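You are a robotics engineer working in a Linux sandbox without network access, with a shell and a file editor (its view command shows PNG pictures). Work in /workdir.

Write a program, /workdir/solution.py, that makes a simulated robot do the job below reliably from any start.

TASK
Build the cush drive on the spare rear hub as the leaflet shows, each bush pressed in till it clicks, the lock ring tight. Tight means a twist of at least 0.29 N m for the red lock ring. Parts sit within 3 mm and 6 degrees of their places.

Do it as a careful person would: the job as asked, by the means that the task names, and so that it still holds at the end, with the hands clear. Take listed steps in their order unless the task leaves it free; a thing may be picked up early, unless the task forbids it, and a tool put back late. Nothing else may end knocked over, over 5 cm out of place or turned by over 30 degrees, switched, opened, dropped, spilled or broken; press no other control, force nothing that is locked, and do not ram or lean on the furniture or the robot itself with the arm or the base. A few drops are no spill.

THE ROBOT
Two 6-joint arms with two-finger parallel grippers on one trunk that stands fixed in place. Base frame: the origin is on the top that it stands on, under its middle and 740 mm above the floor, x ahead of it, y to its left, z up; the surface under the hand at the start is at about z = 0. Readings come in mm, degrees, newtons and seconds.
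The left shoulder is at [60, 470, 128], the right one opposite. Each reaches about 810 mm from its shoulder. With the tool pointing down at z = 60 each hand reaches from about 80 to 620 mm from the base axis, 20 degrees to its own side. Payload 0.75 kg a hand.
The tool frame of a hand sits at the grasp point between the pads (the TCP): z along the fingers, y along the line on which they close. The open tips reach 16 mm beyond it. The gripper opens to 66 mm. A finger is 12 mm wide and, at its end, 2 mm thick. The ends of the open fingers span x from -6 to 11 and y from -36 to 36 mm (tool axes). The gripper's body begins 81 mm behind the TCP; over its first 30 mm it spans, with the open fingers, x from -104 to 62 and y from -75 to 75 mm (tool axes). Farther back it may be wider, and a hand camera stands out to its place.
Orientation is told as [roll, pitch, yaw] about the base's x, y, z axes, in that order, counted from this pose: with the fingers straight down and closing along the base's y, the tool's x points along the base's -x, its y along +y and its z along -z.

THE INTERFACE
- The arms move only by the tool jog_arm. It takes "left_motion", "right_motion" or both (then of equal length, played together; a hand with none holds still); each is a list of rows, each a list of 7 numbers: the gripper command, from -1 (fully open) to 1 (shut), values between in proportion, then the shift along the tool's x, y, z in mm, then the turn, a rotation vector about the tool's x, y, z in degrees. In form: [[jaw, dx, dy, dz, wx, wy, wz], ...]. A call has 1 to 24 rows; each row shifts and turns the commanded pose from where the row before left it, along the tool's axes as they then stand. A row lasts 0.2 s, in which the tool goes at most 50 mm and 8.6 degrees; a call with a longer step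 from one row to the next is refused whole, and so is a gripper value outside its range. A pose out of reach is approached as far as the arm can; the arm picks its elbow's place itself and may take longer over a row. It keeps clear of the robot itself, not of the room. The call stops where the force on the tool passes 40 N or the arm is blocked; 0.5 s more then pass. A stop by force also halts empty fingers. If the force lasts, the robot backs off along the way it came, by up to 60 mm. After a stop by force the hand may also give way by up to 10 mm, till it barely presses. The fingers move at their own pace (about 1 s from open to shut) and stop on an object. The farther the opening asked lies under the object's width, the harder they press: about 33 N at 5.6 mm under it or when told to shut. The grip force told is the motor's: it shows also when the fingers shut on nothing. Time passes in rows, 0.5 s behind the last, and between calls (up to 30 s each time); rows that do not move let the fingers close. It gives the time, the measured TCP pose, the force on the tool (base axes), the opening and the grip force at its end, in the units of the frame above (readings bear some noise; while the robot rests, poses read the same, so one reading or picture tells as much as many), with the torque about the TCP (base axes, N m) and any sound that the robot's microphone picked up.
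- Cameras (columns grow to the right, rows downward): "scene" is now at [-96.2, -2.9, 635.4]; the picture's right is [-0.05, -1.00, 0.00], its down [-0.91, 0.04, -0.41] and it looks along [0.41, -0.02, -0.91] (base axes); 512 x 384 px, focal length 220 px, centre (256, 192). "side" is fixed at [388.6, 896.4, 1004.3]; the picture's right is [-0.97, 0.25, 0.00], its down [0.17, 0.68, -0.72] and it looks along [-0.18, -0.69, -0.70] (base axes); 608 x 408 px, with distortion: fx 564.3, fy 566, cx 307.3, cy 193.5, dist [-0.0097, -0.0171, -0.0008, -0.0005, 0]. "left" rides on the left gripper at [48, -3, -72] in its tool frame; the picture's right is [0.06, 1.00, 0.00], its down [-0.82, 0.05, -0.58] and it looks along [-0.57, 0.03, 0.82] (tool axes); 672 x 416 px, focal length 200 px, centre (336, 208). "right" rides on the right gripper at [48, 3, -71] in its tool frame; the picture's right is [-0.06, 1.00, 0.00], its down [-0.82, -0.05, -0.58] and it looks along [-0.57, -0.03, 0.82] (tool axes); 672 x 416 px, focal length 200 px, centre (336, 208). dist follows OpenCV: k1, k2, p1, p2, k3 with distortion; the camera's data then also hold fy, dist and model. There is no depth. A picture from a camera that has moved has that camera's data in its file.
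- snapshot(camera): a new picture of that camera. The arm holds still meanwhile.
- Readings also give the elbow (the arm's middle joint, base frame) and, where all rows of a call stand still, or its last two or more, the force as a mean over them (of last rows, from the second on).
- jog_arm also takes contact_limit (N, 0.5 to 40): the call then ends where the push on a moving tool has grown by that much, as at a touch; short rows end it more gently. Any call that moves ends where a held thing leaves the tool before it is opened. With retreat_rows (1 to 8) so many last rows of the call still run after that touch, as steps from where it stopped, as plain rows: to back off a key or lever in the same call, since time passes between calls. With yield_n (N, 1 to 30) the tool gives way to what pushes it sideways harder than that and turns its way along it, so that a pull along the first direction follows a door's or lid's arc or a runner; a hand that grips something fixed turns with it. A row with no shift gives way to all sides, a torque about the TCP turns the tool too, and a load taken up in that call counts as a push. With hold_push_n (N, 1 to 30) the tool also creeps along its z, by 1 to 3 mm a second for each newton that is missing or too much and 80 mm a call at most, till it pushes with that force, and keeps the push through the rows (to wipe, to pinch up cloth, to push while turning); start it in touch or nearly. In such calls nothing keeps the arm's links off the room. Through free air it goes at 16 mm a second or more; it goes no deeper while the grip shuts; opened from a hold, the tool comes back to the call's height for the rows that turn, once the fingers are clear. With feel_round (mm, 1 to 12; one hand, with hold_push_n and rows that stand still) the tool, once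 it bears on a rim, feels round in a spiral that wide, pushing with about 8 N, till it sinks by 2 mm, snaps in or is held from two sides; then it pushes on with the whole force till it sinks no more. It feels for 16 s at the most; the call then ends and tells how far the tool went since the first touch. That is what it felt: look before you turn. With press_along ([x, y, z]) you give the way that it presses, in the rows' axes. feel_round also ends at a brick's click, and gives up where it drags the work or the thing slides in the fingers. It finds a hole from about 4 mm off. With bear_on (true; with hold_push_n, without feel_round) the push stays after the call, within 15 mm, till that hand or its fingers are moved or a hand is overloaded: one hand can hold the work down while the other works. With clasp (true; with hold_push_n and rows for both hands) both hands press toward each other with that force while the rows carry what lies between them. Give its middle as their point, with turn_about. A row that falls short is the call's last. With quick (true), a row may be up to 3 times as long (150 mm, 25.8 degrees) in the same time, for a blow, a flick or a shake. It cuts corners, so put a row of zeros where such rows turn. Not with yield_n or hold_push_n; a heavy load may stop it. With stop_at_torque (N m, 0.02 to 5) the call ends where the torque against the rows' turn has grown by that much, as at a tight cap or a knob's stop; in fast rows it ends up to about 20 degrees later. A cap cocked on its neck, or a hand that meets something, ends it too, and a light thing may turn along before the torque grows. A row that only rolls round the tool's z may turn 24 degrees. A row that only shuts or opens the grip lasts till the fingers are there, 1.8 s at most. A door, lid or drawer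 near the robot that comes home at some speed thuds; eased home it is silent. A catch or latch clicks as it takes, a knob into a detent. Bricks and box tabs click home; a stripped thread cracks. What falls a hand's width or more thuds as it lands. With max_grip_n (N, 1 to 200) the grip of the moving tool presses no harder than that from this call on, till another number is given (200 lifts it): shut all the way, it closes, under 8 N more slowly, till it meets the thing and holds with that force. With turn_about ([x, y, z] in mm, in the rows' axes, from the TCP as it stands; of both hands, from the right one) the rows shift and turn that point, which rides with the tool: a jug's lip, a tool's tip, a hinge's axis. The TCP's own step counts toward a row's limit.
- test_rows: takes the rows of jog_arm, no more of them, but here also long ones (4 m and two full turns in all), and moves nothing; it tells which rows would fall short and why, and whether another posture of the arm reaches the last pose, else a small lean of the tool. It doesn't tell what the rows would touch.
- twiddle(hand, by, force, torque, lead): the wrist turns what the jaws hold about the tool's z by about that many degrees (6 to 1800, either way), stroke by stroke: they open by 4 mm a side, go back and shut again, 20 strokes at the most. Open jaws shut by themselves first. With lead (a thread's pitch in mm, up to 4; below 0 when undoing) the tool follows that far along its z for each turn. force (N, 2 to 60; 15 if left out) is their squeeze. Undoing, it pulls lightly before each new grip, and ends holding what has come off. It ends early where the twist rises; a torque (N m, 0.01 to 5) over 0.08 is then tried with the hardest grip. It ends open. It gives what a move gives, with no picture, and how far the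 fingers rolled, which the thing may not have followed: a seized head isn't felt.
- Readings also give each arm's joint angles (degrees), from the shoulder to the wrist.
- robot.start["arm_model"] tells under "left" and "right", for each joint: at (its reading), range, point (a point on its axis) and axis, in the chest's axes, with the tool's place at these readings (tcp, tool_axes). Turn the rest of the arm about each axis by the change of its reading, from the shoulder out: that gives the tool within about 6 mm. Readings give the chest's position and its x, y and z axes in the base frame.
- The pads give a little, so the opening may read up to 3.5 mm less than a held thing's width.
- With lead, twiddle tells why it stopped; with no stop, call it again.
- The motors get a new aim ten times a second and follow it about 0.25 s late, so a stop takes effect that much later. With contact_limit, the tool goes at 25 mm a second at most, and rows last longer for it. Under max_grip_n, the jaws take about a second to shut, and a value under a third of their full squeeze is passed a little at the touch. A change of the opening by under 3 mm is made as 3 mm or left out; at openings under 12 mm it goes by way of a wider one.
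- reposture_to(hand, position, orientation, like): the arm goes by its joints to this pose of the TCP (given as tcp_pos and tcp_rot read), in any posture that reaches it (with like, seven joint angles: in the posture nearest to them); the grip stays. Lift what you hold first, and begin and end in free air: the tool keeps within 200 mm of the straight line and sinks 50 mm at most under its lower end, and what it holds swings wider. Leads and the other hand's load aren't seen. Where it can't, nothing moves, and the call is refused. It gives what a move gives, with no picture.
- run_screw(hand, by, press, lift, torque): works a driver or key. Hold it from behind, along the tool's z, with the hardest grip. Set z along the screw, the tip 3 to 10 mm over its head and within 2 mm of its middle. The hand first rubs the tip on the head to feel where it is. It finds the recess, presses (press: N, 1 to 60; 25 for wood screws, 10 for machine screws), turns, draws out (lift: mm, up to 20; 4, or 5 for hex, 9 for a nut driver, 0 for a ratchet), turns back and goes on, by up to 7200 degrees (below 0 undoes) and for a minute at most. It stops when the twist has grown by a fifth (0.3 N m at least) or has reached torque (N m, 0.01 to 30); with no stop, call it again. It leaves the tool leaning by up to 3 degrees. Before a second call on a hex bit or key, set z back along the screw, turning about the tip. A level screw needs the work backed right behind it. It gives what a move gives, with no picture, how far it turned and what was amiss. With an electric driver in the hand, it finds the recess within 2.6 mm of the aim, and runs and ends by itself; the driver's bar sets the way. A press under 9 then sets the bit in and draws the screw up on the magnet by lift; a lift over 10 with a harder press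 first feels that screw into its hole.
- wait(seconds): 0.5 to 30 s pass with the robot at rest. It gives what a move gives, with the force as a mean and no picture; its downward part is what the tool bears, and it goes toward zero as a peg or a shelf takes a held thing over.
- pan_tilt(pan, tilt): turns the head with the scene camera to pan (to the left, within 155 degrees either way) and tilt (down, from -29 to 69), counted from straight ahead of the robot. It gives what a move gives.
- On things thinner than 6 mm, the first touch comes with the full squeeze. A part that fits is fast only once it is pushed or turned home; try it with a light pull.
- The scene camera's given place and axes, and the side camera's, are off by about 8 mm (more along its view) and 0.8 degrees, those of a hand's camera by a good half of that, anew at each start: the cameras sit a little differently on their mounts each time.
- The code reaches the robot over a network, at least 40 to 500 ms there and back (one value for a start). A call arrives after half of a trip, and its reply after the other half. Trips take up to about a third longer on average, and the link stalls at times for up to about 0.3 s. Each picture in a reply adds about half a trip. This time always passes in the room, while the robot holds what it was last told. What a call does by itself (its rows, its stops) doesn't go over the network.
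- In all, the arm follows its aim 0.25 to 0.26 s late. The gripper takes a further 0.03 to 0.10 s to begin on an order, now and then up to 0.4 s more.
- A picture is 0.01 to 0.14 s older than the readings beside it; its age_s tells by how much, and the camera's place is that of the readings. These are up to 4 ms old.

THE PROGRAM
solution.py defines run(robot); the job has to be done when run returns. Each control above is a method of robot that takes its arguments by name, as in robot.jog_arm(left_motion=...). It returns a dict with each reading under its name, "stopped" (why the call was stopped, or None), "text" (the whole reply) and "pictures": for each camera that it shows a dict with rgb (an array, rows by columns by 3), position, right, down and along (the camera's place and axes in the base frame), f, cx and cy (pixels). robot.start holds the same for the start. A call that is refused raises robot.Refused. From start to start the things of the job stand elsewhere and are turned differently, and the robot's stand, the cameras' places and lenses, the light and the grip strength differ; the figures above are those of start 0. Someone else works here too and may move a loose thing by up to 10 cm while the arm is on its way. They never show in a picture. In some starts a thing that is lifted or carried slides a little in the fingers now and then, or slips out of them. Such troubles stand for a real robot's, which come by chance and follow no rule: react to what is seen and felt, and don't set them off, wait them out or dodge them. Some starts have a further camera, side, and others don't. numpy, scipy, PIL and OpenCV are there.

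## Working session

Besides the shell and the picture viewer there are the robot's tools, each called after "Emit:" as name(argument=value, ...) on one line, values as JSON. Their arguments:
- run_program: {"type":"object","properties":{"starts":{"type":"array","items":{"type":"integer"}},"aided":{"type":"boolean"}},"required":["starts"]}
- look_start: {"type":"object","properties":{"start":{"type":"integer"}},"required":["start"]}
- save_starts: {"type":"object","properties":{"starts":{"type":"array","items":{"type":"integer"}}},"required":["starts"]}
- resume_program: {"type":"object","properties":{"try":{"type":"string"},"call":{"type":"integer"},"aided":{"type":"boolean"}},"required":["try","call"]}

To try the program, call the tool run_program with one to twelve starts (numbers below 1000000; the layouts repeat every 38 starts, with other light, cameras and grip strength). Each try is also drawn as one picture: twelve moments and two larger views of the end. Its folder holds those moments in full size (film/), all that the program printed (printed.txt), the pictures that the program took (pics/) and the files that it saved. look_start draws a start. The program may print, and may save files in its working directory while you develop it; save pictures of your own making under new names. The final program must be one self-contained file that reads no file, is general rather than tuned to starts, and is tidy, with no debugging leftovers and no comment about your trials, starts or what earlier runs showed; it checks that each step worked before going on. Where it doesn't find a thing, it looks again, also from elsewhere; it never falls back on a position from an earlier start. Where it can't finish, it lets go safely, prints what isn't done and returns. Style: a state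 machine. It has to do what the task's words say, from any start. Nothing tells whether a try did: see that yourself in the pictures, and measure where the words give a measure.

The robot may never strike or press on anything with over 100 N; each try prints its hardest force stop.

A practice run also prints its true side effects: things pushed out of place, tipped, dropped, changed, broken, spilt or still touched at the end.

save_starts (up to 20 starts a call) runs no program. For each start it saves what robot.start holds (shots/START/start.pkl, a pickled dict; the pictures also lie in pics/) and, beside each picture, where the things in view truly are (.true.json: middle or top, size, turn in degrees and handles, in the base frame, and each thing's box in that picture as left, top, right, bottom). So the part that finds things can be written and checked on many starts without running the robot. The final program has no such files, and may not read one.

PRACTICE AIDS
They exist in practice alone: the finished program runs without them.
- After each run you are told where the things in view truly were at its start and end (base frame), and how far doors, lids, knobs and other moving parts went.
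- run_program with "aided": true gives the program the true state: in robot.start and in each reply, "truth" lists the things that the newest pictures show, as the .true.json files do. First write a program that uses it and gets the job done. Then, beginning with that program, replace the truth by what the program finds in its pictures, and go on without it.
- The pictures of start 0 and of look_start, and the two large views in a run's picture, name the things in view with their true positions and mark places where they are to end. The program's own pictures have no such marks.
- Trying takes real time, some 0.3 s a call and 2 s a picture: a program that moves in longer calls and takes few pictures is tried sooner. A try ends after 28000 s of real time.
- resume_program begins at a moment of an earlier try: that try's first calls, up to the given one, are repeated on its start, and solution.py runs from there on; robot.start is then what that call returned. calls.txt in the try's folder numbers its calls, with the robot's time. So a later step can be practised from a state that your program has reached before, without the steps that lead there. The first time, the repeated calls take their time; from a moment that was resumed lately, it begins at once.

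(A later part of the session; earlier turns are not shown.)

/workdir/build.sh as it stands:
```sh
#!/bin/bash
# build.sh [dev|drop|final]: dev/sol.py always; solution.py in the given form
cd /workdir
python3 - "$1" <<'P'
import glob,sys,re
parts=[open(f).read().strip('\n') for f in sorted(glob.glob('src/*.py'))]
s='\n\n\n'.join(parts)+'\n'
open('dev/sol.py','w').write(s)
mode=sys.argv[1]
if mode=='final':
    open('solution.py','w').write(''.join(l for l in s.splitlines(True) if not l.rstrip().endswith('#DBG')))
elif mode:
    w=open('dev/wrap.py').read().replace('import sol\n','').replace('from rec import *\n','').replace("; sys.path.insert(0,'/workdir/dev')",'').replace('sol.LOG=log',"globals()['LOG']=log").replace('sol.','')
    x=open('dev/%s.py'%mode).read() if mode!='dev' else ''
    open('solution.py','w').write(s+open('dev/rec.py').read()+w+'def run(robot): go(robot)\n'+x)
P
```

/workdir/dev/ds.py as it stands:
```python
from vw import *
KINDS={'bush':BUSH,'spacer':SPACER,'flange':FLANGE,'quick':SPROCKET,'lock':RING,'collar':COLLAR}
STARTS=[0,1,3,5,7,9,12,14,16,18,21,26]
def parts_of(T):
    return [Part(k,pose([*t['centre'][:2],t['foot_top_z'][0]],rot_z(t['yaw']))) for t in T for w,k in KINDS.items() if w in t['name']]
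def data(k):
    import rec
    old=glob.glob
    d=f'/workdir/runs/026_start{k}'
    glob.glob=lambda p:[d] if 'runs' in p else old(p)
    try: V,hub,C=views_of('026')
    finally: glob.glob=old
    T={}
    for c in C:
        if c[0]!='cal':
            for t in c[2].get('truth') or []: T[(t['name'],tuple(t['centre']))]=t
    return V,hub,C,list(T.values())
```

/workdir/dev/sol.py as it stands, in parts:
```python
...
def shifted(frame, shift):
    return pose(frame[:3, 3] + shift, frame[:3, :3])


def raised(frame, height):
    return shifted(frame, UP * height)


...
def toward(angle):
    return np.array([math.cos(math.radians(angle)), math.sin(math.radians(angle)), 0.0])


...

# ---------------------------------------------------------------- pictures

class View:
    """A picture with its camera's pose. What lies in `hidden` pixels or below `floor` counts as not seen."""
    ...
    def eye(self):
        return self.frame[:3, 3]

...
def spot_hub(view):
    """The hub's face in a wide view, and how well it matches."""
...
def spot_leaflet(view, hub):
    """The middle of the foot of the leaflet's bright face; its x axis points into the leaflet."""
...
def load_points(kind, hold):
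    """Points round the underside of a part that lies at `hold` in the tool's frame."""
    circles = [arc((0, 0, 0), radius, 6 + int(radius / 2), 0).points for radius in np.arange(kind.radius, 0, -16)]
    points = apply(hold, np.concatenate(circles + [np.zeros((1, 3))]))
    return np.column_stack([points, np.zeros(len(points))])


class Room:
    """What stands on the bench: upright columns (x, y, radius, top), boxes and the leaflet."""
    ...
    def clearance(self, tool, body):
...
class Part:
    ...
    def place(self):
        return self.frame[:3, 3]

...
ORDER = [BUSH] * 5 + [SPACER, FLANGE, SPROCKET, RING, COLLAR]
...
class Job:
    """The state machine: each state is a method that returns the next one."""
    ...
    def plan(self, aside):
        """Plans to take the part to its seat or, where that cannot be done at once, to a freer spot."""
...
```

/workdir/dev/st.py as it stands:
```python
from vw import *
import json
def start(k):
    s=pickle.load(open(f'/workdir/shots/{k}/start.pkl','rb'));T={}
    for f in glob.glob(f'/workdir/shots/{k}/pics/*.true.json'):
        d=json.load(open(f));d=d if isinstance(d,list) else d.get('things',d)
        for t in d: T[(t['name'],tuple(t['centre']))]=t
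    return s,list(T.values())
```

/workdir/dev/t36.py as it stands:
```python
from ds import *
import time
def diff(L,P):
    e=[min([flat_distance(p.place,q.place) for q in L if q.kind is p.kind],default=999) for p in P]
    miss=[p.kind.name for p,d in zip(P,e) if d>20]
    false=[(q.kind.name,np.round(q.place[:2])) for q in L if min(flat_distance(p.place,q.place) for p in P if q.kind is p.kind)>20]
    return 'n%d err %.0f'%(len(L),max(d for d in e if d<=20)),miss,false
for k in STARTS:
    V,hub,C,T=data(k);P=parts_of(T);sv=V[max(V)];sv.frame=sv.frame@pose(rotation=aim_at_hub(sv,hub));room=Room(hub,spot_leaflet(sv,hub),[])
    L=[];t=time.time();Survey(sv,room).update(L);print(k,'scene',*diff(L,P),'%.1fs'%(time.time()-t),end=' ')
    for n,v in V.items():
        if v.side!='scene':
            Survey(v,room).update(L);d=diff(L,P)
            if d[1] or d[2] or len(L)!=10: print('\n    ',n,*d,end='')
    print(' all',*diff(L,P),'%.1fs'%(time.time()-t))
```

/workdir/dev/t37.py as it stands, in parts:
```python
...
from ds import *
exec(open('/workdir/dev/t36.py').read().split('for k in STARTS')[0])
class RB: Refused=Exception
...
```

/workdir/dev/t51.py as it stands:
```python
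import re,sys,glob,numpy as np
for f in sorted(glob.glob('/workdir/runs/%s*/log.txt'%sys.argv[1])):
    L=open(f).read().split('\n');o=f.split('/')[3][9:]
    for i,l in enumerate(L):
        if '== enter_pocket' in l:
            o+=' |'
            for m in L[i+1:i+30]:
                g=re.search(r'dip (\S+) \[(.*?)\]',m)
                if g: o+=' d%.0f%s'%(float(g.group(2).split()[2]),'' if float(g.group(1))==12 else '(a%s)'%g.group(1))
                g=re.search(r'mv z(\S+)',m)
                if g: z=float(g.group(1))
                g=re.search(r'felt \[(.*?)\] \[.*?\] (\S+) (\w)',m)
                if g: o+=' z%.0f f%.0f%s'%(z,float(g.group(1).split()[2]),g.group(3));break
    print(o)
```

Emit:
resume_program(try="036_start14", call=155, aided=true)

```text
start 14: the program ran to its end; ended at 429 s after 108 calls; force stops 0; side effects: none; picture: runs/045_start14/film.png
truly, at the start (base frame, mm): blue inner spacer middle [108.0, -41.0, 6.0], turned 60.0 degrees; five-pin drive flange middle [347.0, 159.0, 24.0], turned -166.0 degrees; quick-change sprocket middle [318.0, -316.0, 23.0], turned -68.0 degrees; black axle collar middle [16.0, -279.0, 10.0], turned -112.0 degrees; orange cush bush middle [131.0, -154.0, 14.0], turned 98.0 degrees; orange cush bush middle [419.0, -56.0, 14.0], turned -7.0 degrees; orange cush bush middle [187.0, 98.0, 14.0], turned -61.0 degrees; orange cush bush middle [186.0, 218.0, 14.0], turned -128.0 degrees; orange cush bush middle [396.0, 3.0, 14.0], turned 157.0 degrees; red lock ring middle [188.0, -325.0, 7.0], turned -174.0 degrees; awning chain lube can middle [599.0, 426.0, 107.0], turned -88.0 degrees; steel drip pan middle [424.0, 422.0, 10.0], turned -88.0 degrees; black sprocket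 rest middle [318.0, -316.0, 10.0], turned -78.0 degrees; cush drive leaflet middle [591.0, -55.0, 133.0], turned -86.0 degrees
truly, at the end (base frame, mm): blue inner spacer middle [108.0, -41.0, 6.0], turned 60.0 degrees; five-pin drive flange middle [347.0, 159.0, 24.0], turned -166.0 degrees; quick-change sprocket middle [318.0, -316.0, 23.0], turned -68.0 degrees; black axle collar middle [16.0, -279.0, 10.0], turned -112.0 degrees; orange cush bush middle [206.0, -92.0, 76.0], turned 60.0 degrees; orange cush bush middle [419.0, -56.0, 14.0], turned -7.0 degrees; orange cush bush middle [258.0, -107.0, 76.0], turned -96.0 degrees; orange cush bush middle [255.0, -20.0, 76.0], turned -174.0 degrees; orange cush bush middle [396.0, 3.0, 14.0], turned 157.0 degrees; red lock ring middle [188.0, -325.0, 7.0], turned -174.0 degrees; black sprocket rest middle [318.0, -316.0, 10.0], turned -78.0 degrees; steel drip pan middle [424.0, 422.0, 10.0], turned -88.0 degrees; steel drip pan middle [451.0, -538.0, 10.0], turned -88.0 degrees; awning hub grease tin middle [506.0, -542.0, 34.0], turned -88.0 degrees; awning chain lube can middle [599.0, 426.0, 107.0], turned -88.0 degrees; awning contact spray can middle [626.0, -533.0, 107.0], turned -88.0 degrees
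('036_start14', 155, 'examine')
The cush drive is built.
```

```bash
cd /workdir && ./lg 045_start14 | grep -v "map\|found\|again" | cut -c1-130 | head -120; ./lg 042_start3 | grep "plan\|==" | cut -c1-100 | tr '\n' ' '
```

```text
[0] == examine 2 t=245
[3] mv z250.4 [-0.99 0.38 0.45] [5.2 -0.1 3.5] w65.7
[6] mv z137.5 [0.07 4.6 2.37] [0.2 2.4 3.7] w65.7
[7] tumbled [201.64 -38.13 69.74] lean 8 share 1.00 80
[7] TRUE-belief [2.76 0.85 6.5] tilt 6 vs 0.0
[7] plan orange bush [201.64 -38.13 69.74] aside cost 1.0 ('left', 0)
[10] mv z250.5 [-0.77 -0.58 0.51] [6.7 -0.2 3.9] w65.7
[10] == locate 2 t=267
[13] mv z149.8 [-0.32 0.4 2.08] [3. -12.4 1.6] w65.7
[14] == grasp 2 t=275
[16] mv z123.0 [1.14 -0.1 0.23] [-2.4 10.2 -1.1] w45.9
[17] TRUE-belief [4.08 -0.39 -1.19] tilt 6 vs 6.2
[19] mv z104.6 [0.16 -0.69 0.38] [-0.4 -2. 2.9] w45.9
[20] grip w 27.0 [0.27 -0.63 -3.63] [1.2 -4.4 2.3]
[21] mv z92.9 [0.15 0.36 -1.31] [2.8 -8.2 -0.3] w27.0
[22] held [0.28 0.18 0.13] [-0.02 -0.05 -0.] share 0.52 45
[22] free [-0.44 0.1 1.71] [-1.08 0.09 -0.13] share 0.99 79
[22] TRUE-belief [4.38 -1.22 0.67] tilt 7 vs 6.1
[22] == carry 2 t=284
[22] seat [135.25 203.01 0.] cost 0.1
[22] == set_down 2 t=284
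[24] >> heard: thud | stopped in row 5 (left hand): the held thing left the tool
[24] mv z94.9 [32.34 -114.83 75.02] [-0.3 1.2 -0.4] w0.0
[24] == recover 2 t=288
[27] mv z157.0 [0.72 -1.04 0.54] [0. 0.4 -3.7] w65.7
[27] == search 2 t=293
[30] mv z248.7 [-0.29 1.3 -1.32] [5.3 -0.4 3.8] w65.7
[31] == choose 2 t=299
[31] plan orange bush [103.18 219.44 0.] cost 5.8 ('left', 0)
[31] == locate 2 t=299
[34] mv z79.3 [-0.99 -0.45 1.26] [0.2 0.1 3.2] w65.7
[35] == examine 2 t=306
[38] mv z73.3 [0.72 -0.64 0.24] [-0.3 -0.3 3.9] w65.7
[39] tumbled [109.52 237.37 9.42] lean 89 share 0.83 48
[39] TRUE-belief [4.43 0.51 0.5] tilt 90 vs 0.0
[39] plan orange bush [109.52 237.37 9.42] aside cost 5.5 ('right', 45)
[42] mv z249.3 [-0.09 0.59 -0.73] [5.1 -0.3 4.4] w65.7
[42] == locate 2 t=320
[46] mv z60.7 [0.02 3.52 -1.9] [0.9 0.3 2.6] w65.7
[47] == grasp 2 t=331
[49] mv z39.8 [0.52 0.22 -1.61] [0.8 0.2 1.8] w45.6
[50] TRUE-belief [5.15 -0.49 0.56] tilt 90 vs 89.3
[52] mv z21.9 [-0.15 -0.59 -1.7] [0. -1.4 2.1] w45.6
[53] grip w 23.4 [-0.16 -0.29 -2.7] [-0.7 2. 3.3]
[54] mv z37.5 [-1.32 0.7 -1.06] [0.4 -1.6 -4.] w23.4
[55] held [-0.46 0.16 -0.53] [-0.05 -0.85 -0.05] share 0.99 74
[55] free [-0.45 0.16 -0.53] [-0.06 -0.8 -0.06] share 0.99 74
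[55] TRUE-belief [4.95 -0.03 0.38] tilt 90 vs 89.6
[55] == carry 2 t=339
[55] seat [150.17 -236.73 2.02] cost 1.1
[55] == set_down 2 t=339
[60] mv z24.0 [-0.71 -2.34 1.92] [-0.7 1.7 3.] w23.4
[62] mv z1.4 [0.2 -0.03 2.32] [-2.6 3.3 17.] w23.4
[65] mv z50.4 [-0.39 -0.62 -2.5] [0.8 0. -5.2] w45.6
[65] == choose 2 t=362
[65] plan orange bush [150.17 -236.73 0.] cost 5.8 ('right', 0)
[65] == locate 2 t=362
[68] mv z78.0 [-0.28 -0.05 -0.04] [2.8 7.7 -0.6] w65.4
[69] == grasp 2 t=367
[71] mv z53.9 [-0.57 0.28 0.36] [1.4 0.8 4.7] w45.6
[72] TRUE-belief [1.67 0.6 -0.09] tilt 0 vs 0.0
[74] mv z34.3 [0.05 -0.17 -0.47] [-0.3 0.1 3.] w45.6
[75] grip w 25.2 [-0.05 -0.18 -0.97] [0.9 -0.2 5.2]
[76] mv z22.8 [-0.7 -2.01 -2.02] [-0.8 -0.3 -5.3] w25.2
[77] held [-0.5 0.06 0.42] [-0.01 -0.57 -0.] share 0.93 76
[77] free [-0.81 0.07 1.41] [-0.15 -0.18 -0.] share 0.95 79
[77] TRUE-belief [1.7 0.7 0.69] tilt 1 vs 0.5
[77] == carry 2 t=376
[77] seat [255.04 -106.85 62.] cost 6.9
[80] mv z105.2 [0.57 1.8 1.16] [-0.7 1. 2.8] w25.2
[81] held [0.35 0.1 -0.21] [0. 0.57 0.] share 0.95 78
[81] free [0.45 0.11 -0.49] [0.06 0.5 0.] share 0.94 77
[81] TRUE-belief [2.38 -0.09 0.35] tilt 0 vs 0.4
[81] == enter_pocket 2 t=381
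[82] mv z94.7 [0.59 0.4 0.68] [4.8 7.7 0.6] w25.2
[83] mv z85.2 [-0.84 -0.66 0.18] [0.8 2.1 2.9] w25.2
[84] mv z74.6 [-0.08 0.03 -0.9] [1.4 0.6 3.4] w25.2
[84] dip 12.0 [-0.75 1.91 -5.4] [1.4 0.6 3.4] 25.2
[85] mv z74.5 [-2.37 1.01 -1.13] [5.1 10.4 -1.6] w25.2
[86] mv z74.0 [-1.95 -1.04 0.65] [-4.5 -6.8 -0.7] w24.9
[87] mv z70.1 [-0.78 -1.54 0.78] [-4.6 -8.4 0.9] w24.9
[88] mv z68.1 [-0.18 -1.62 2.11] [-4.1 -10.5 3.] w24.9
[88] == press_in 2 t=390
[89] >> the right: [-0.6, 0.1, -3.5] | stopped in row 3 (right hand): sank
[89] felt [0.98 -1.04 0.18] [-0.1 -0.5 5.5] 27.3 False
[92] mv z129.4 [-0.44 -0.46 2.75] [-0.3 -0.2 -4.6] w38.4
[92] == inspect 2 t=407
[93] mv z140.9 [-0.37 -1.29 1.58] [-0.1 -0.7 -5.7] w66.0
[94] sits orange bush [-0.03 -0.48 2.69] lean 0.5 share 0.83 76
[94] TRUE-belief [2.96 -0.15 1.5] tilt 0 vs 0.0
[94] == settle_part 2 t=408
[94] == press_home 2 t=408
[95] mv z122.8 [0.22 1.33 2.84] [0.6 1.6 2.9] w19.2
[98] mv z106.1 [0. 0.7 0.16] [0.9 3.2 11.5] w18.9
[99] thumb [0.1 0.7 -0.03] [0. -1.1 20.5]
[100] >> heard: snap
[100] thumb [0.19 0.3 -0.92] [-0.3 -1.6 22.1]
[103] mv z130.5 [-0.74 -1.07 -4.65] [0.3 0.3 -4.7] w37.8
[103] == inspect 2 t=421
[104] mv z141.4 [0.31 0.83 0.89] [0.4 0.5 -5.4] w66.0
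[105] sits orange bush [0.06 -0.21 0.75] lean 0.4 share 0.77 71
[105] TRUE-belief [2.96 -0.15 0.5] tilt 0 vs 0.0
[105] == settle_part 2 t=422
[105] == choose 3 t=422
[105] == finish 3 t=422
[108] mv z249.5 [-0.76 -1.49 -0.48] [0.5 -0.1 -4.7] w66.0
[0] == examine 1 t=153 [4] plan orange bush [130.56 381.58 6.88] aside cost 10.2 ('left', 55) [4] == locate 1 t=160 [8] == grasp 1 t=167 [22] == choose 1 t=178 [22] plan orange bush [132.19 382.97 10.46] aside cost inf None [22] == make_room 1 t=178 [22] == examine 1 t=178 [26] plan orange bush [135.9 366.14 5.41] aside cost inf None [26] == make_room 1 t=184 
```

```bash
cd /workdir/dev && export OMP_NUM_THREADS=1 && ../build.sh && cat > t67.py <<'E'
from st import start
from ds import *
import sol,random
exec(open('/workdir/dev/t36.py').read().split('for k in STARTS')[0])
class RB: Refused=Exception
random.seed(0);N=0;bad=[];sol.LOG=lambda *a:None
for k in range(28):
    s,T=start(k);P=parts_of(T);v=View(s['pictures']['scene']);hub,_=spot_hub(v);leaf=spot_leaflet(v,hub)
    r=RB();r.start=s;j=Job(r);j.hub=hub;j.leaflet=leaf;j.loose=P;j.use=lambda a:setattr(j,'arm',a)
    for p in list(P):
        F=p.frame;j.loose=[x for x in P if ORDER.index(x.kind)>=ORDER.index(p.kind)]
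        for _ in range(4):
            p.frame=shifted(F,random.uniform(50,100)*toward(random.uniform(0,360)));j.part=p
            if Room(hub,leaf,[x for x in P if x is not p]).clearance(raised(p.frame,1),load_points(p.kind,np.eye(4)))<5: continue
            N+=1;st=j.plan(False)
            if st.__name__!='locate' or j.aside: bad.append((k,p.kind.name,np.round(p.place[:2]).tolist(),st.__name__))
        p.frame=F
print(N,len(bad));print(*bad,sep='\n')
E
time python3 t67.py
```

```text
701 0

real	1m6.924s
user	1m5.508s
sys	0m1.197s
```

```bash
cd /workdir && ./build.sh dev && tail -2 solution.py
```

```text
    except Exception: robot.log(traceback.format_exc());raise
def run(robot): go(robot)
```

Emit:
run_program(starts=[47,49,50,51,52,53,54,55,56,57,58,59])

```text
start 47: the program ran to its end; ended at 591 s after 451 calls; force stops 0; side effects: none; picture: runs/046_start47/film.png
truly, at the start (base frame, mm): blue inner spacer middle [101.0, 190.0, 6.0], turned 64.0 degrees; five-pin drive flange middle [282.0, 307.0, 24.0], turned 73.0 degrees; quick-change sprocket middle [318.0, -259.0, 23.0], turned -98.0 degrees; black axle collar middle [410.0, -118.0, 10.0], turned -127.0 degrees; orange cush bush middle [118.0, 41.0, 14.0], turned -163.0 degrees; orange cush bush middle [416.0, 102.0, 14.0], turned -141.0 degrees; orange cush bush middle [468.0, 207.0, 14.0], turned 62.0 degrees; orange cush bush middle [427.0, -14.0, 14.0], turned 53.0 degrees; orange cush bush middle [162.0, 119.0, 14.0], turned 47.0 degrees; red lock ring middle [167.0, -140.0, 7.0], turned -18.0 degrees; black sprocket rest middle [318.0, -259.0, 10.0], turned -108.0 degrees; cush drive leaflet middle [618.0, 1.0, 133.0], turned -94.0 degrees; steel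 drip pan middle [516.0, 452.0, 10.0], turned -95.0 degrees
truly, at the end (base frame, mm): blue inner spacer middle [276.0, -7.0, 84.0], turned -63.0 degrees; five-pin drive flange middle [273.0, -5.0, 97.0], turned 48.0 degrees; quick-change sprocket middle [276.0, -7.0, 101.0], turned 120.0 degrees; black axle collar middle [276.0, -7.0, 130.0], turned -178.0 degrees; orange cush bush middle [286.0, -52.0, 76.0], turned -157.0 degrees; orange cush bush middle [237.0, -31.0, 76.0], turned -71.0 degrees; orange cush bush middle [242.0, 23.0, 76.0], turned 122.0 degrees; orange cush bush middle [322.0, -12.0, 76.0], turned 125.0 degrees; orange cush bush middle [294.0, 35.0, 76.0], turned 15.0 degrees; red lock ring middle [276.0, -8.0, 111.0], turned -14.0 degrees; black sprocket rest middle [318.0, -259.0, 10.0], turned -108.0 degrees; steel drip pan middle [425.0, -504.0, 10.0], turned -95.0 degrees; awning hub grease tin middle [479.0, -514.0, 34.0], turned -95.0 degrees; steel drip pan middle [516.0, 452.0, 10.0], turned -95.0 degrees; awning contact spray can middle [599.0, -520.0, 107.0], turned -95.0 degrees; awning chain lube can middle [690.0, 435.0, 107.0], turned -95.0 degrees
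The cush drive is built.

start 49: the program ran to its end; ended at 608 s after 455 calls; force stops 0; side effects: none; picture: runs/046_start49/film.png
truly, at the start (base frame, mm): blue inner spacer middle [407.0, 99.0, 6.0], turned -73.0 degrees; five-pin drive flange middle [408.0, 247.0, 24.0], turned 1.0 degrees; quick-change sprocket middle [364.0, -235.0, 23.0], turned -96.0 degrees; black axle collar middle [81.0, -76.0, 10.0], turned 134.0 degrees; orange cush bush middle [126.0, 38.0, 14.0], turned -163.0 degrees; orange cush bush middle [464.0, 145.0, 14.0], turned 71.0 degrees; orange cush bush middle [124.0, 128.0, 14.0], turned 139.0 degrees; orange cush bush middle [-31.0, 172.0, 14.0], turned 126.0 degrees; orange cush bush middle [466.0, -28.0, 14.0], turned 130.0 degrees; red lock ring middle [174.0, -192.0, 7.0], turned -127.0 degrees; black sprocket rest middle [364.0, -235.0, 10.0], turned -106.0 degrees; cush drive leaflet middle [610.0, 42.0, 133.0], turned -91.0 degrees
truly, at the end (base frame, mm): blue inner spacer middle [258.0, 33.0, 84.0], turned -53.0 degrees; five-pin drive flange middle [259.0, 37.0, 97.0], turned -19.0 degrees; quick-change sprocket middle [258.0, 33.0, 101.0], turned 125.0 degrees; black axle collar middle [257.0, 32.0, 130.0], turned 164.0 degrees; orange cush bush middle [272.0, -11.0, 76.0], turned 139.0 degrees; orange cush bush middle [272.0, 76.0, 76.0], turned 129.0 degrees; orange cush bush middle [220.0, 6.0, 76.0], turned -134.0 degrees; orange cush bush middle [221.0, 60.0, 76.0], turned -144.0 degrees; orange cush bush middle [304.0, 32.0, 76.0], turned 129.0 degrees; red lock ring middle [258.0, 33.0, 111.0], turned -135.0 degrees; steel drip pan middle [450.0, -448.0, 10.0], turned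 -90.0 degrees; steel drip pan middle [456.0, 511.0, 10.0], turned -90.0 degrees; awning hub grease tin middle [505.0, -454.0, 34.0], turned -90.0 degrees; black sprocket rest middle [364.0, -235.0, 10.0], turned -106.0 degrees; awning contact spray can middle [625.0, -449.0, 107.0], turned -90.0 degrees; awning chain lube can middle [631.0, 511.0, 107.0], turned -90.0 degrees
The cush drive is built.

start 50: the program ran to its end; ended at 687 s after 462 calls; force stops 0; side effects: none; picture: runs/046_start50/film.png
truly, at the start (base frame, mm): blue inner spacer middle [213.0, 242.0, 6.0], turned -18.0 degrees; five-pin drive flange middle [342.0, 247.0, 24.0], turned 135.0 degrees; quick-change sprocket middle [359.0, -166.0, 23.0], turned -83.0 degrees; black axle collar middle [46.0, -251.0, 10.0], turned 147.0 degrees; orange cush bush middle [401.0, 106.0, 14.0], turned 95.0 degrees; orange cush bush middle [188.0, -102.0, 14.0], turned 54.0 degrees; orange cush bush middle [274.0, 130.0, 14.0], turned -49.0 degrees; orange cush bush middle [146.0, 95.0, 14.0], turned 133.0 degrees; orange cush bush middle [136.0, 28.0, 14.0], turned 113.0 degrees; red lock ring middle [241.0, -340.0, 7.0], turned 58.0 degrees; black sprocket rest middle [359.0, -166.0, 10.0], turned -93.0 degrees; steel drip pan middle [492.0, 478.0, 10.0], turned -92.0 degrees; cush drive leaflet middle [625.0, 50.0, 133.0], turned -97.0 degrees; awning chain lube can middle [667.0, 472.0, 107.0], turned -92.0 degrees
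truly, at the end (base frame, mm): blue inner spacer middle [281.0, 5.0, 84.0], turned -19.0 degrees; five-pin drive flange middle [281.0, 1.0, 97.0], turned -164.0 degrees; quick-change sprocket middle [280.0, 5.0, 101.0], turned -93.0 degrees; black axle collar middle [280.0, 5.0, 130.0], turned -85.0 degrees; orange cush bush middle [296.0, 48.0, 76.0], turned 11.0 degrees; orange cush bush middle [242.0, -21.0, 76.0], turned 11.0 degrees; orange cush bush middle [244.0, 33.0, 76.0], turned -152.0 degrees; orange cush bush middle [293.0, -39.0, 76.0], turned 132.0 degrees; orange cush bush middle [326.0, 4.0, 76.0], turned -159.0 degrees; red lock ring middle [280.0, 5.0, 111.0], turned 65.0 degrees; steel drip pan middle [459.0, -481.0, 10.0], turned -92.0 degrees; awning hub grease tin middle [513.0, -488.0, 34.0], turned -92.0 degrees; steel drip pan middle [492.0, 478.0, 10.0], turned -92.0 degrees; black sprocket rest middle [359.0, -166.0, 10.0], turned -93.0 degrees; awning contact spray can middle [633.0, -487.0, 107.0], turned -92.0 degrees; awning chain lube can middle [667.0, 472.0, 107.0], turned -92.0 degrees
The cush drive is built.

start 51: the program ran to its end; ended at 670 s after 493 calls; force stops 0; side effects: none; picture: runs/046_start51/film.png
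truly, at the start (base frame, mm): blue inner spacer middle [166.0, 330.0, 6.0], turned 36.0 degrees; five-pin drive flange middle [379.0, 214.0, 24.0], turned 24.0 degrees; quick-change sprocket middle [333.0, -177.0, 23.0], turned -91.0 degrees; black axle collar middle [152.0, -80.0, 10.0], turned -129.0 degrees; orange cush bush middle [409.0, 330.0, 14.0], turned 12.0 degrees; orange cush bush middle [147.0, 16.0, 14.0], turned 177.0 degrees; orange cush bush middle [154.0, 199.0, 14.0], turned 157.0 degrees; orange cush bush middle [238.0, 200.0, 14.0], turned 70.0 degrees; orange cush bush middle [414.0, 77.0, 14.0], turned 135.0 degrees; red lock ring middle [301.0, -303.0, 7.0], turned 12.0 degrees; steel drip pan middle [447.0, 509.0, 10.0], turned -87.0 degrees; steel drip pan middle [492.0, -449.0, 10.0], turned -87.0 degrees; awning hub grease tin middle [547.0, -452.0, 34.0], turned -87.0 degrees; awning chain lube can middle [622.0, 518.0, 107.0], turned -87.0 degrees; awning contact spray can middle [667.0, -441.0, 107.0], turned -87.0 degrees; black sprocket rest middle [333.0, -177.0, 10.0], turned -101.0 degrees
truly, at the end (base frame, mm): blue inner spacer middle [275.0, 20.0, 84.0], turned 58.0 degrees; five-pin drive flange middle [276.0, 25.0, 97.0], turned -16.0 degrees; quick-change sprocket middle [274.0, 20.0, 101.0], turned -160.0 degrees; black axle collar middle [275.0, 21.0, 130.0], turned -127.0 degrees; orange cush bush middle [236.0, 46.0, 76.0], turned -6.0 degrees; orange cush bush middle [291.0, -22.0, 76.0], turned -98.0 degrees; orange cush bush middle [239.0, -8.0, 76.0], turned -89.0 degrees; orange cush bush middle [287.0, 65.0, 76.0], turned 25.0 degrees; orange cush bush middle [321.0, 23.0, 76.0], turned 7.0 degrees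; red lock ring middle [275.0, 21.0, 111.0], turned -35.0 degrees; steel drip pan middle [447.0, 509.0, 10.0], turned -87.0 degrees; steel drip pan middle [492.0, -449.0, 10.0], turned -87.0 degrees; awning hub grease tin middle [547.0, -452.0, 34.0], turned -87.0 degrees; black sprocket rest middle [333.0, -177.0, 10.0], turned -101.0 degrees; awning chain lube can middle [622.0, 518.0, 107.0], turned -87.0 degrees; awning contact spray can middle [667.0, -441.0, 107.0], turned -87.0 degrees
The cush drive is built.

start 52: the program ran to its end; ended at 757 s after 560 calls; force stops 0; side effects: none; picture: runs/046_start52/film.png
truly, at the start (base frame, mm): blue inner spacer middle [108.0, -41.0, 6.0], turned 60.0 degrees; five-pin drive flange middle [347.0, 159.0, 24.0], turned -166.0 degrees; quick-change sprocket middle [318.0, -316.0, 23.0], turned -68.0 degrees; black axle collar middle [16.0, -279.0, 10.0], turned -112.0 degrees; orange cush bush middle [131.0, -154.0, 14.0], turned 98.0 degrees; orange cush bush middle [419.0, -56.0, 14.0], turned -7.0 degrees; orange cush bush middle [187.0, 98.0, 14.0], turned -61.0 degrees; orange cush bush middle [186.0, 218.0, 14.0], turned -128.0 degrees; orange cush bush middle [396.0, 3.0, 14.0], turned 157.0 degrees; red lock ring middle [188.0, -325.0, 7.0], turned -174.0 degrees; awning chain lube can middle [599.0, 426.0, 107.0], turned -88.0 degrees; black sprocket rest middle [318.0, -316.0, 10.0], turned -78.0 degrees; steel drip pan middle [424.0, 421.0, 10.0], turned -88.0 degrees; cush drive leaflet middle [591.0, -55.0, 133.0], turned -86.0 degrees; steel drip pan middle [451.0, -538.0, 10.0], turned -88.0 degrees; awning hub grease tin middle [506.0, -542.0, 34.0], turned -88.0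 degrees
truly, at the end (base frame, mm): blue inner spacer middle [242.0, -64.0, 84.0], turned 107.0 degrees; five-pin drive flange middle [244.0, -68.0, 97.0], turned -161.0 degrees; quick-change sprocket middle [243.0, -64.0, 101.0], turned -17.0 degrees; black axle collar middle [242.0, -64.0, 130.0], turned -154.0 degrees; orange cush bush middle [206.0, -92.0, 76.0], turned 61.0 degrees; orange cush bush middle [258.0, -107.0, 76.0], turned 27.0 degrees; orange cush bush middle [204.0, -38.0, 76.0], turned -16.0 degrees; orange cush bush middle [255.0, -20.0, 76.0], turned -159.0 degrees; orange cush bush middle [288.0, -63.0, 76.0], turned -101.0 degrees; red lock ring middle [242.0, -64.0, 111.0], turned -169.0 degrees; black sprocket rest middle [318.0, -316.0, 10.0], turned -78.0 degrees; steel drip pan middle [424.0, 421.0, 10.0], turned -88.0 degrees; steel drip pan middle [451.0, -538.0, 10.0], turned -88.0 degrees; awning hub grease tin middle [506.0, -542.0, 34.0], turned -88.0 degrees; awning chain lube can middle [599.0, 426.0, 107.0], turned -88.0 degrees; awning contact spray can middle [626.0, -533.0, 107.0], turned -88.0 degrees
The cush drive is built.

start 53: the program ran to its end; ended at 602 s after 439 calls; force stops 0; side effects: none; picture: runs/046_start53/film.png
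truly, at the start (base frame, mm): blue inner spacer middle [103.0, 281.0, 6.0], turned -14.0 degrees; five-pin drive flange middle [355.0, 186.0, 24.0], turned -62.0 degrees; quick-change sprocket middle [353.0, -194.0, 23.0], turned -90.0 degrees; black axle collar middle [87.0, -106.0, 10.0], turned 63.0 degrees; orange cush bush middle [184.0, 221.0, 14.0], turned 54.0 degrees; orange cush bush middle [96.0, 78.0, 14.0], turned -154.0 degrees; orange cush bush middle [14.0, 280.0, 14.0], turned -141.0 degrees; orange cush bush middle [390.0, 31.0, 14.0], turned -17.0 degrees; orange cush bush middle [245.0, 350.0, 14.0], turned -143.0 degrees; red lock ring middle [79.0, -261.0, 7.0], turned -25.0 degrees; steel drip pan middle [457.0, -434.0, 10.0], turned -89.0 degrees; awning hub grease tin middle [512.0, -438.0, 34.0], turned -89.0 degrees; awning contact spray can middle [632.0, -430.0, 107.0], turned -89.0 degrees; black sprocket rest middle [353.0, -194.0, 10.0], turned -100.0 degrees; steel drip pan middle [433.0, 526.0, 10.0], turned -89.0 degrees
truly, at the end (base frame, mm): blue inner spacer middle [250.0, 41.0, 84.0], turned -7.0 degrees; five-pin drive flange middle [255.0, 41.0, 97.0], turned -89.0 degrees; quick-change sprocket middle [250.0, 41.0, 101.0], turned 127.0 degrees; black axle collar middle [250.0, 41.0, 130.0], turned 85.0 degrees; orange cush bush middle [296.0, 42.0, 76.0], turned -51.0 degrees; orange cush bush middle [214.0, 13.0, 76.0], turned 167.0 degrees; orange cush bush middle [263.0, 85.0, 76.0], turned -132.0 degrees; orange cush bush middle [266.0, -2.0, 76.0], turned -49.0 degrees; orange cush bush middle [212.0, 67.0, 76.0], turned -145.0 degrees; red lock ring middle [250.0, 41.0, 111.0], turned -46.0 degrees; steel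 drip pan middle [457.0, -434.0, 10.0], turned -89.0 degrees; steel drip pan middle [433.0, 526.0, 10.0], turned -89.0 degrees; awning hub grease tin middle [512.0, -438.0, 34.0], turned -89.0 degrees; black sprocket rest middle [353.0, -194.0, 10.0], turned -100.0 degrees; awning chain lube can middle [608.0, 530.0, 107.0], turned -89.0 degrees; awning contact spray can middle [632.0, -430.0, 107.0], turned -89.0 degrees
The cush drive is built.

start 54: the program ran to its end; ended at 610 s after 453 calls; force stops 0; side effects: none; picture: runs/046_start54/film.png
truly, at the start (base frame, mm): blue inner spacer middle [373.0, 196.0, 6.0], turned 32.0 degrees; five-pin drive flange middle [355.0, 308.0, 24.0], turned -90.0 degrees; quick-change sprocket middle [336.0, -188.0, 23.0], turned -99.0 degrees; black axle collar middle [134.0, -252.0, 10.0], turned -35.0 degrees; orange cush bush middle [455.0, 286.0, 14.0], turned -31.0 degrees; orange cush bush middle [148.0, 91.0, 14.0], turned -169.0 degrees; orange cush bush middle [232.0, 298.0, 14.0], turned 156.0 degrees; orange cush bush middle [420.0, 16.0, 14.0], turned 87.0 degrees; orange cush bush middle [166.0, 227.0, 14.0], turned 168.0 degrees; red lock ring middle [176.0, -62.0, 7.0], turned -20.0 degrees; awning hub grease tin middle [477.0, -447.0, 34.0], turned -97.0 degrees; steel drip pan middle [423.0, -436.0, 10.0], turned -97.0 degrees; awning contact spray can middle [597.0, -456.0, 107.0], turned -97.0 degrees; black sprocket rest middle [336.0, -188.0, 10.0], turned -109.0 degrees
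truly, at the end (base frame, mm): blue inner spacer middle [285.0, 63.0, 84.0], turned 1.0 degrees; five-pin drive flange middle [289.0, 63.0, 97.0], turned -97.0 degrees; quick-change sprocket middle [285.0, 64.0, 101.0], turned 119.0 degrees; black axle collar middle [285.0, 63.0, 130.0], turned -44.0 degrees; orange cush bush middle [304.0, 105.0, 76.0], turned -122.0 degrees; orange cush bush middle [331.0, 58.0, 76.0], turned 122.0 degrees; orange cush bush middle [251.0, 95.0, 76.0], turned 161.0 degrees; orange cush bush middle [294.0, 18.0, 76.0], turned 94.0 degrees; orange cush bush middle [245.0, 41.0, 76.0], turned -117.0 degrees; red lock ring middle [285.0, 63.0, 111.0], turned -142.0 degrees; steel drip pan middle [423.0, -436.0, 10.0], turned -97.0 degrees; awning hub grease tin middle [477.0, -447.0, 34.0], turned -97.0 degrees; black sprocket rest middle [336.0, -188.0, 10.0], turned -109.0 degrees; awning contact spray can middle [597.0, -456.0, 107.0], turned -97.0 degrees; steel drip pan middle [534.0, 518.0, 10.0], turned -97.0 degrees
The cush drive is built.

start 55: the program ran to its end; ended at 602 s after 466 calls; force stops 0; side effects: none; picture: runs/046_start55/film.png
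truly, at the start (base frame, mm): blue inner spacer middle [462.0, 2.0, 6.0], turned 106.0 degrees; five-pin drive flange middle [393.0, 220.0, 24.0], turned -179.0 degrees; quick-change sprocket middle [396.0, -235.0, 23.0], turned -84.0 degrees; black axle collar middle [253.0, -226.0, 10.0], turned -24.0 degrees; orange cush bush middle [145.0, -82.0, 14.0], turned -39.0 degrees; orange cush bush middle [122.0, 80.0, 14.0], turned -133.0 degrees; orange cush bush middle [290.0, 211.0, 14.0], turned -114.0 degrees; orange cush bush middle [192.0, 122.0, 14.0], turned 88.0 degrees; orange cush bush middle [166.0, 205.0, 14.0], turned 147.0 degrees; red lock ring middle [45.0, -157.0, 7.0], turned 31.0 degrees; black sprocket rest middle [396.0, -235.0, 10.0], turned -94.0 degrees; cush drive leaflet middle [639.0, -10.0, 133.0], turned -82.0 degrees
truly, at the end (base frame, mm): blue inner spacer middle [290.0, -59.0, 84.0], turned 89.0 degrees; five-pin drive flange middle [287.0, -61.0, 97.0], turned 131.0 degrees; quick-change sprocket middle [291.0, -58.0, 101.0], turned 59.0 degrees; black axle collar middle [291.0, -59.0, 130.0], turned -37.0 degrees; orange cush bush middle [336.0, -54.0, 76.0], turned 57.0 degrees; orange cush bush middle [309.0, -101.0, 76.0], turned -125.0 degrees; orange cush bush middle [301.0, -14.0, 76.0], turned -156.0 degrees; orange cush bush middle [256.0, -89.0, 76.0], turned -160.0 degrees; orange cush bush middle [251.0, -35.0, 76.0], turned 175.0 degrees; red lock ring middle [291.0, -59.0, 111.0], turned 14.0 degrees; steel drip pan middle [440.0, 438.0, 10.0], turned -85.0 degrees; black sprocket rest middle [397.0, -235.0, 10.0], turned -94.0 degrees; steel drip pan middle [530.0, -518.0, 10.0], turned -85.0 degrees; awning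 chain lube can middle [614.0, 454.0, 107.0], turned -85.0 degrees; awning hub grease tin middle [585.0, -518.0, 34.0], turned -85.0 degrees
The cush drive is built.

start 56: the program ran to its end; ended at 632 s after 512 calls; force stops 0; side effects: none; picture: runs/046_start56/film.png
truly, at the start (base frame, mm): blue inner spacer middle [173.0, 196.0, 6.0], turned -122.0 degrees; five-pin drive flange middle [393.0, 183.0, 24.0], turned 116.0 degrees; quick-change sprocket middle [365.0, -348.0, 23.0], turned -77.0 degrees; black axle collar middle [101.0, -137.0, 10.0], turned 61.0 degrees; orange cush bush middle [262.0, 39.0, 14.0], turned -103.0 degrees; orange cush bush middle [194.0, 269.0, 14.0], turned -92.0 degrees; orange cush bush middle [247.0, 183.0, 14.0], turned -90.0 degrees; orange cush bush middle [193.0, 55.0, 14.0], turned -71.0 degrees; orange cush bush middle [384.0, 45.0, 14.0], turned -10.0 degrees; red lock ring middle [443.0, -78.0, 7.0], turned 39.0 degrees; black sprocket rest middle [365.0, -348.0, 10.0], turned -87.0 degrees; cush drive leaflet middle [625.0, -112.0, 133.0], turned -95.0 degrees
truly, at the end (base frame, mm): blue inner spacer middle [276.0, -92.0, 84.0], turned 53.0 degrees; five-pin drive flange middle [272.0, -89.0, 97.0], turned 51.0 degrees; quick-change sprocket middle [276.0, -91.0, 101.0], turned -93.0 degrees; black axle collar middle [276.0, -92.0, 130.0], turned 81.0 degrees; orange cush bush middle [322.0, -93.0, 76.0], turned 2.0 degrees; orange cush bush middle [240.0, -63.0, 76.0], turned -116.0 degrees; orange cush bush middle [292.0, -48.0, 76.0], turned -103.0 degrees; orange cush bush middle [238.0, -117.0, 76.0], turned -100.0 degrees; orange cush bush middle [288.0, -136.0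, 76.0], turned 8.0 degrees; red lock ring middle [276.0, -91.0, 111.0], turned -81.0 degrees; black sprocket rest middle [365.0, -347.0, 10.0], turned -87.0 degrees; steel drip pan middle [489.0, 381.0, 10.0], turned -92.0 degrees; steel drip pan middle [452.0, -578.0, 10.0], turned -92.0 degrees; awning hub grease tin middle [507.0, -586.0, 34.0], turned -92.0 degrees; awning contact spray can middle [627.0, -585.0, 107.0], turned -92.0 degrees; awning chain lube can middle [664.0, 374.0, 107.0], turned -92.0 degrees
The cush drive is built.

start 57: the program ran to its end; ended at 568 s after 448 calls; force stops 0; side effects: none; picture: runs/046_start57/film.png
truly, at the start (base frame, mm): blue inner spacer middle [396.0, 284.0, 6.0], turned 78.0 degrees; five-pin drive flange middle [339.0, 183.0, 24.0], turned -21.0 degrees; quick-change sprocket middle [277.0, -214.0, 23.0], turned -92.0 degrees; black axle collar middle [115.0, -118.0, 10.0], turned -73.0 degrees; orange cush bush middle [419.0, 61.0, 14.0], turned -123.0 degrees; orange cush bush middle [124.0, -8.0, 14.0], turned 70.0 degrees; orange cush bush middle [166.0, 93.0, 14.0], turned -74.0 degrees; orange cush bush middle [208.0, 313.0, 14.0], turned -150.0 degrees; orange cush bush middle [219.0, 108.0, 14.0], turned 92.0 degrees; red lock ring middle [420.0, -72.0, 7.0], turned -110.0 degrees; black sprocket rest middle [277.0, -214.0, 10.0], turned -102.0 degrees; cush drive leaflet middle [589.0, -56.0, 133.0], turned -98.0 degrees; steel drip pan middle [503.0, 434.0, 10.0], turned -95.0 degrees
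truly, at the end (base frame, mm): blue inner spacer middle [270.0, -29.0, 84.0], turned 17.0 degrees; five-pin drive flange middle [272.0, -25.0, 97.0], turned -23.0 degrees; quick-change sprocket middle [270.0, -29.0, 101.0], turned 48.0 degrees; black axle collar middle [270.0, -29.0, 130.0], turned -56.0 degrees; orange cush bush middle [281.0, -74.0, 76.0], turned -145.0 degrees; orange cush bush middle [316.0, -33.0, 76.0], turned -177.0 degrees; orange cush bush middle [231.0, -53.0, 76.0], turned -107.0 degrees; orange cush bush middle [235.0, 1.0, 76.0], turned -167.0 degrees; orange cush bush middle [288.0, 13.0, 76.0], turned 1.0 degrees; red lock ring middle [270.0, -29.0, 111.0], turned 133.0 degrees; steel drip pan middle [426.0, -523.0, 10.0], turned -95.0 degrees; black sprocket rest middle [277.0, -214.0, 10.0], turned -102.0 degrees; awning hub grease tin middle [480.0, -533.0, 34.0], turned -95.0 degrees; steel drip pan middle [503.0, 434.0, 10.0], turned -95.0 degrees; awning contact spray can middle [600.0, -537.0, 107.0], turned -95.0 degrees; awning chain lube can middle [677.0, 420.0, 107.0], turned -95.0 degrees
The cush drive is built.

start 58: the program ran to its end; ended at 755 s after 440 calls; force stops 0; side effects: none; picture: runs/046_start58/film.png
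truly, at the start (base frame, mm): blue inner spacer middle [44.0, 224.0, 6.0], turned -7.0 degrees; five-pin drive flange middle [374.0, 326.0, 24.0], turned -154.0 degrees; quick-change sprocket middle [374.0, -154.0, 23.0], turned -91.0 degrees; black axle collar middle [152.0, -223.0, 10.0], turned -160.0 degrees; orange cush bush middle [256.0, 222.0, 14.0], turned -14.0 degrees; orange cush bush middle [390.0, 185.0, 14.0], turned -126.0 degrees; orange cush bush middle [167.0, 33.0, 14.0], turned 72.0 degrees; orange cush bush middle [435.0, 70.0, 14.0], turned 40.0 degrees; orange cush bush middle [186.0, 241.0, 14.0], turned -147.0 degrees; red lock ring middle [111.0, -97.0, 7.0], turned -130.0 degrees; awning hub grease tin middle [502.0, -443.0, 34.0], turned -94.0 degrees; steel drip pan middle [515.0, 523.0, 10.0], turned -94.0 degrees; steel drip pan middle [447.0, -434.0, 10.0], turned -94.0 degrees; awning contact spray can middle [622.0, -447.0, 107.0], turned -94.0 degrees; awning chain lube can middle [690.0, 511.0, 107.0], turned -94.0 degrees
truly, at the end (base frame, mm): blue inner spacer middle [286.0, 58.0, 84.0], turned 4.0 degrees; five-pin drive flange middle [288.0, 54.0, 97.0], turned -167.0 degrees; quick-change sprocket middle [287.0, 58.0, 101.0], turned 49.0 degrees; black axle collar middle [287.0, 58.0, 130.0], turned -28.0 degrees; orange cush bush middle [304.0, 101.0, 76.0], turned -74.0 degrees; orange cush bush middle [248.0, 34.0, 76.0], turned -63.0 degrees; orange cush bush middle [298.0, 14.0, 76.0], turned -24.0 degrees; orange cush bush middle [333.0, 55.0, 76.0], turned -89.0 degrees; orange cush bush middle [251.0, 88.0, 76.0], turned -124.0 degrees; red lock ring middle [287.0, 58.0, 111.0], turned -116.0 degrees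; steel drip pan middle [447.0, -434.0, 10.0], turned -94.0 degrees; awning hub grease tin middle [502.0, -443.0, 34.0], turned -94.0 degrees; steel drip pan middle [515.0, 523.0, 10.0], turned -94.0 degrees; black sprocket rest middle [374.0, -154.0, 10.0], turned -101.0 degrees; awning contact spray can middle [622.0, -447.0, 107.0], turned -94.0 degrees; awning chain lube can middle [690.0, 511.0, 107.0], turned -94.0 degrees
The cush drive is built.

start 59: the program ran to its end; ended at 643 s after 485 calls; force stops 0; side effects: none; picture: runs/046_start59/film.png
truly, at the start (base frame, mm): blue inner spacer middle [3.0, 170.0, 6.0], turned 130.0 degrees; five-pin drive flange middle [367.0, 270.0, 24.0], turned 14.0 degrees; quick-change sprocket middle [361.0, -145.0, 23.0], turned -101.0 degrees; black axle collar middle [83.0, -193.0, 10.0], turned 20.0 degrees; orange cush bush middle [72.0, 340.0, 14.0], turned 177.0 degrees; orange cush bush middle [79.0, 19.0, 14.0], turned -147.0 degrees; orange cush bush middle [275.0, 171.0, 14.0], turned -178.0 degrees; orange cush bush middle [152.0, 174.0, 14.0], turned 112.0 degrees; orange cush bush middle [380.0, 74.0, 14.0], turned -135.0 degrees; red lock ring middle [182.0, -137.0, 7.0], turned 73.0 degrees; steel drip pan middle [474.0, -421.0, 10.0], turned -86.0 degrees; steel drip pan middle [413.0, 537.0, 10.0], turned -86.0 degrees; awning hub grease tin middle [530.0, -423.0, 34.0], turned -86.0 degrees; awning chain lube can middle [587.0, 548.0, 107.0], turned -86.0 degrees; awning contact spray can middle [649.0, -410.0, 107.0], turned -86.0 degrees
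truly, at the end (base frame, mm): blue inner spacer middle [249.0, 45.0, 84.0], turned -125.0 degrees; five-pin drive flange middle [250.0, 49.0, 97.0], turned -15.0 degrees; quick-change sprocket middle [249.0, 45.0, 101.0], turned 129.0 degrees; black axle collar middle [249.0, 45.0, 130.0], turned -5.0 degrees; orange cush bush middle [210.0, 70.0, 76.0], turned 128.0 degrees; orange cush bush middle [295.0, 48.0, 76.0], turned 27.0 degrees; orange cush bush middle [214.0, 16.0, 76.0], turned -84.0 degrees; orange cush bush middle [260.0, 90.0, 76.0], turned 103.0 degrees; orange cush bush middle [266.0, 2.0, 76.0], turned -83.0 degrees; red lock ring middle [249.0, 45.0, 111.0], turned 55.0 degrees; steel drip pan middle [413.0, 537.0, 10.0], turned -86.0 degrees; steel drip pan middle [474.0, -421.0, 10.0], turned -86.0 degrees; awning hub grease tin middle [530.0, -423.0, 34.0], turned -86.0 degrees; awning chain lube can middle [587.0, 548.0, 107.0], turned -86.0 degrees; black sprocket rest middle [361.0, -145.0, 10.0], turned -111.0 degrees; awning contact spray can middle [649.0, -410.0, 107.0], turned -86.0 degrees
The cush drive is built.
```

```bash
cd /workdir; ./ev 046; python3 dev/t51.py 046; grep -h "thumb" runs/046*/log.txt | sed 's/.*\[\(.*\)\]/\1/' | awk '{print int($3)}' | sort -n | tail -5 | tr '\n' ' '
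```

```text
47 snaps 5 press 3 lower 5 twist 0.21 0.57 z 103.71 turn 1091 
49 snaps 5 press 2 lower 5 twist 0.4 0.43 0.52 z 103.54 turn 1092 
50 snaps 5 press 1 lower 5 twist 0.1 0.56 z 103.07 turn 1091 SLID@156 SLID@226 examin6@278 
51 snaps 5 press 1 lower 6 twist 0.2 0.45 0.59 z 103.71 turn 1098 examin5@275 aside@[279] 
52 snaps 5 press 2 lower 5 twist 0.26 0.49 0.72 z 103.85 turn 1094 take_b3@252 
53 snaps 5 press 2 lower 5 twist 0.41 0.5 0.64 z 104.05 turn 1116 
54 snaps 5 press 1 lower 5 twist 0.18 0.46 0.58 z 103.87 turn 1093 SLID@218 LEFT[276] recove6@276 search6@279 SLID@439 
55 snaps 5 press 2 lower 5 twist 0.28 0.5 0.61 z 103. turn 1089 take_b2@151 pop[232] 
56 snaps 5 press 0 lower 5 twist 0.23 0.45 0.69 z 103.18 turn 1092 SLID@242 take_b4@242 SLID@307 SLID@396 LEFT[397] recove8@397 search8@400 
57 snaps 5 press 1 lower 5 twist 0.07 0.36 0.57 z 103.72 turn 1093 
58 snaps 5 press 2 lower 5 twist 0.14 0.4 0.56 z 103.7 turn 1098 search0@63 SLID@234 
59 snaps 5 press 0 lower 5 twist 0.11 0.33 0.54 z 103.15 turn 1098 SLID@101 take_b0@101 
47 | d-3 z66 f1F | d-5 z66 f-1T | d-2 z67 f-0F | d-4 z63 f-0T | d-5 z66 f-1T
49 | d-5 z65 f1F | d-4 z64 f0T | d-4 z66 f-1T | d-5 z64 f1F | d-2 d-1 d-2 z66 f1T
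50 | d-3 d-3 z66 f-0F | d-5 z66 f-1T | d-5 z64 f-1T | d-5 z64 f-1T | d-5 z63 f-2T
51 | d-5 z62 f-1T | d-6 z64 f-1T | d-5 z68 f-1T | d-3 z67 f0F | d-4 z66 f-1T
52 | d-6 z63 f-1T | d-4 z67 f-0T | d-4 z67 f-2T | d-1 d-1 d5 d-0 | d-1 d3 d6 d6 z77 f15F | d-1 d4 d-2 d2 z77 f15F | d-7 z64 f1F | d-4 d-4 z68 f0F | d-4 z68 f0F
53 | d-5 z65 f1F | d-4 z66 f-0F | d-5 z67 f-1T | d-5 z66 f-1T | d-4 z64 f-1T
54 | d-3 z66 f-0T | d-4 z64 f1T | d-5 z64 f1F | d-3 z68 f-0T | d-4 z65 f-1T
55 | d-5 z66 f-1T | d-6 z65 f-1T | d-3 z70 f4F | d-4 z63 f-1F | d-3 z65 f-0T | d-7 z67 f0F
56 | d-5 z67 f-2T | d-5 d-5 z66 f-2T | d-5 z66 f-2T | d-4 z65 f-1T | d-4 z66 f-1T | d-2 d-2 d-4 | d-2 d-4 z74 f6F | d-4 z67 f-1T
57 | d-8 z64 f-1T | d-7 d-6 z77 f-1T | d-6 z77 f-1T | d-5 z65 f-2T | d-4 z66 f-0F | d-2 d-2 z77 f-1T | d-2 z77 f-1T
58 | d-5 z64 f-1F | d-4 z65 f0T | d-7 z65 f0F | d-3 z68 f-1T | d-5 z63 f-1T
59 | d-3 d-4 z74 f9F | d-4 z74 f9F | d-6 z65 f-0T | d-5 z65 f-1T | d-4 z66 f-0T | d-6 z66 f0T | d-3 z65 f-0T
24 25 26 27 30 
```

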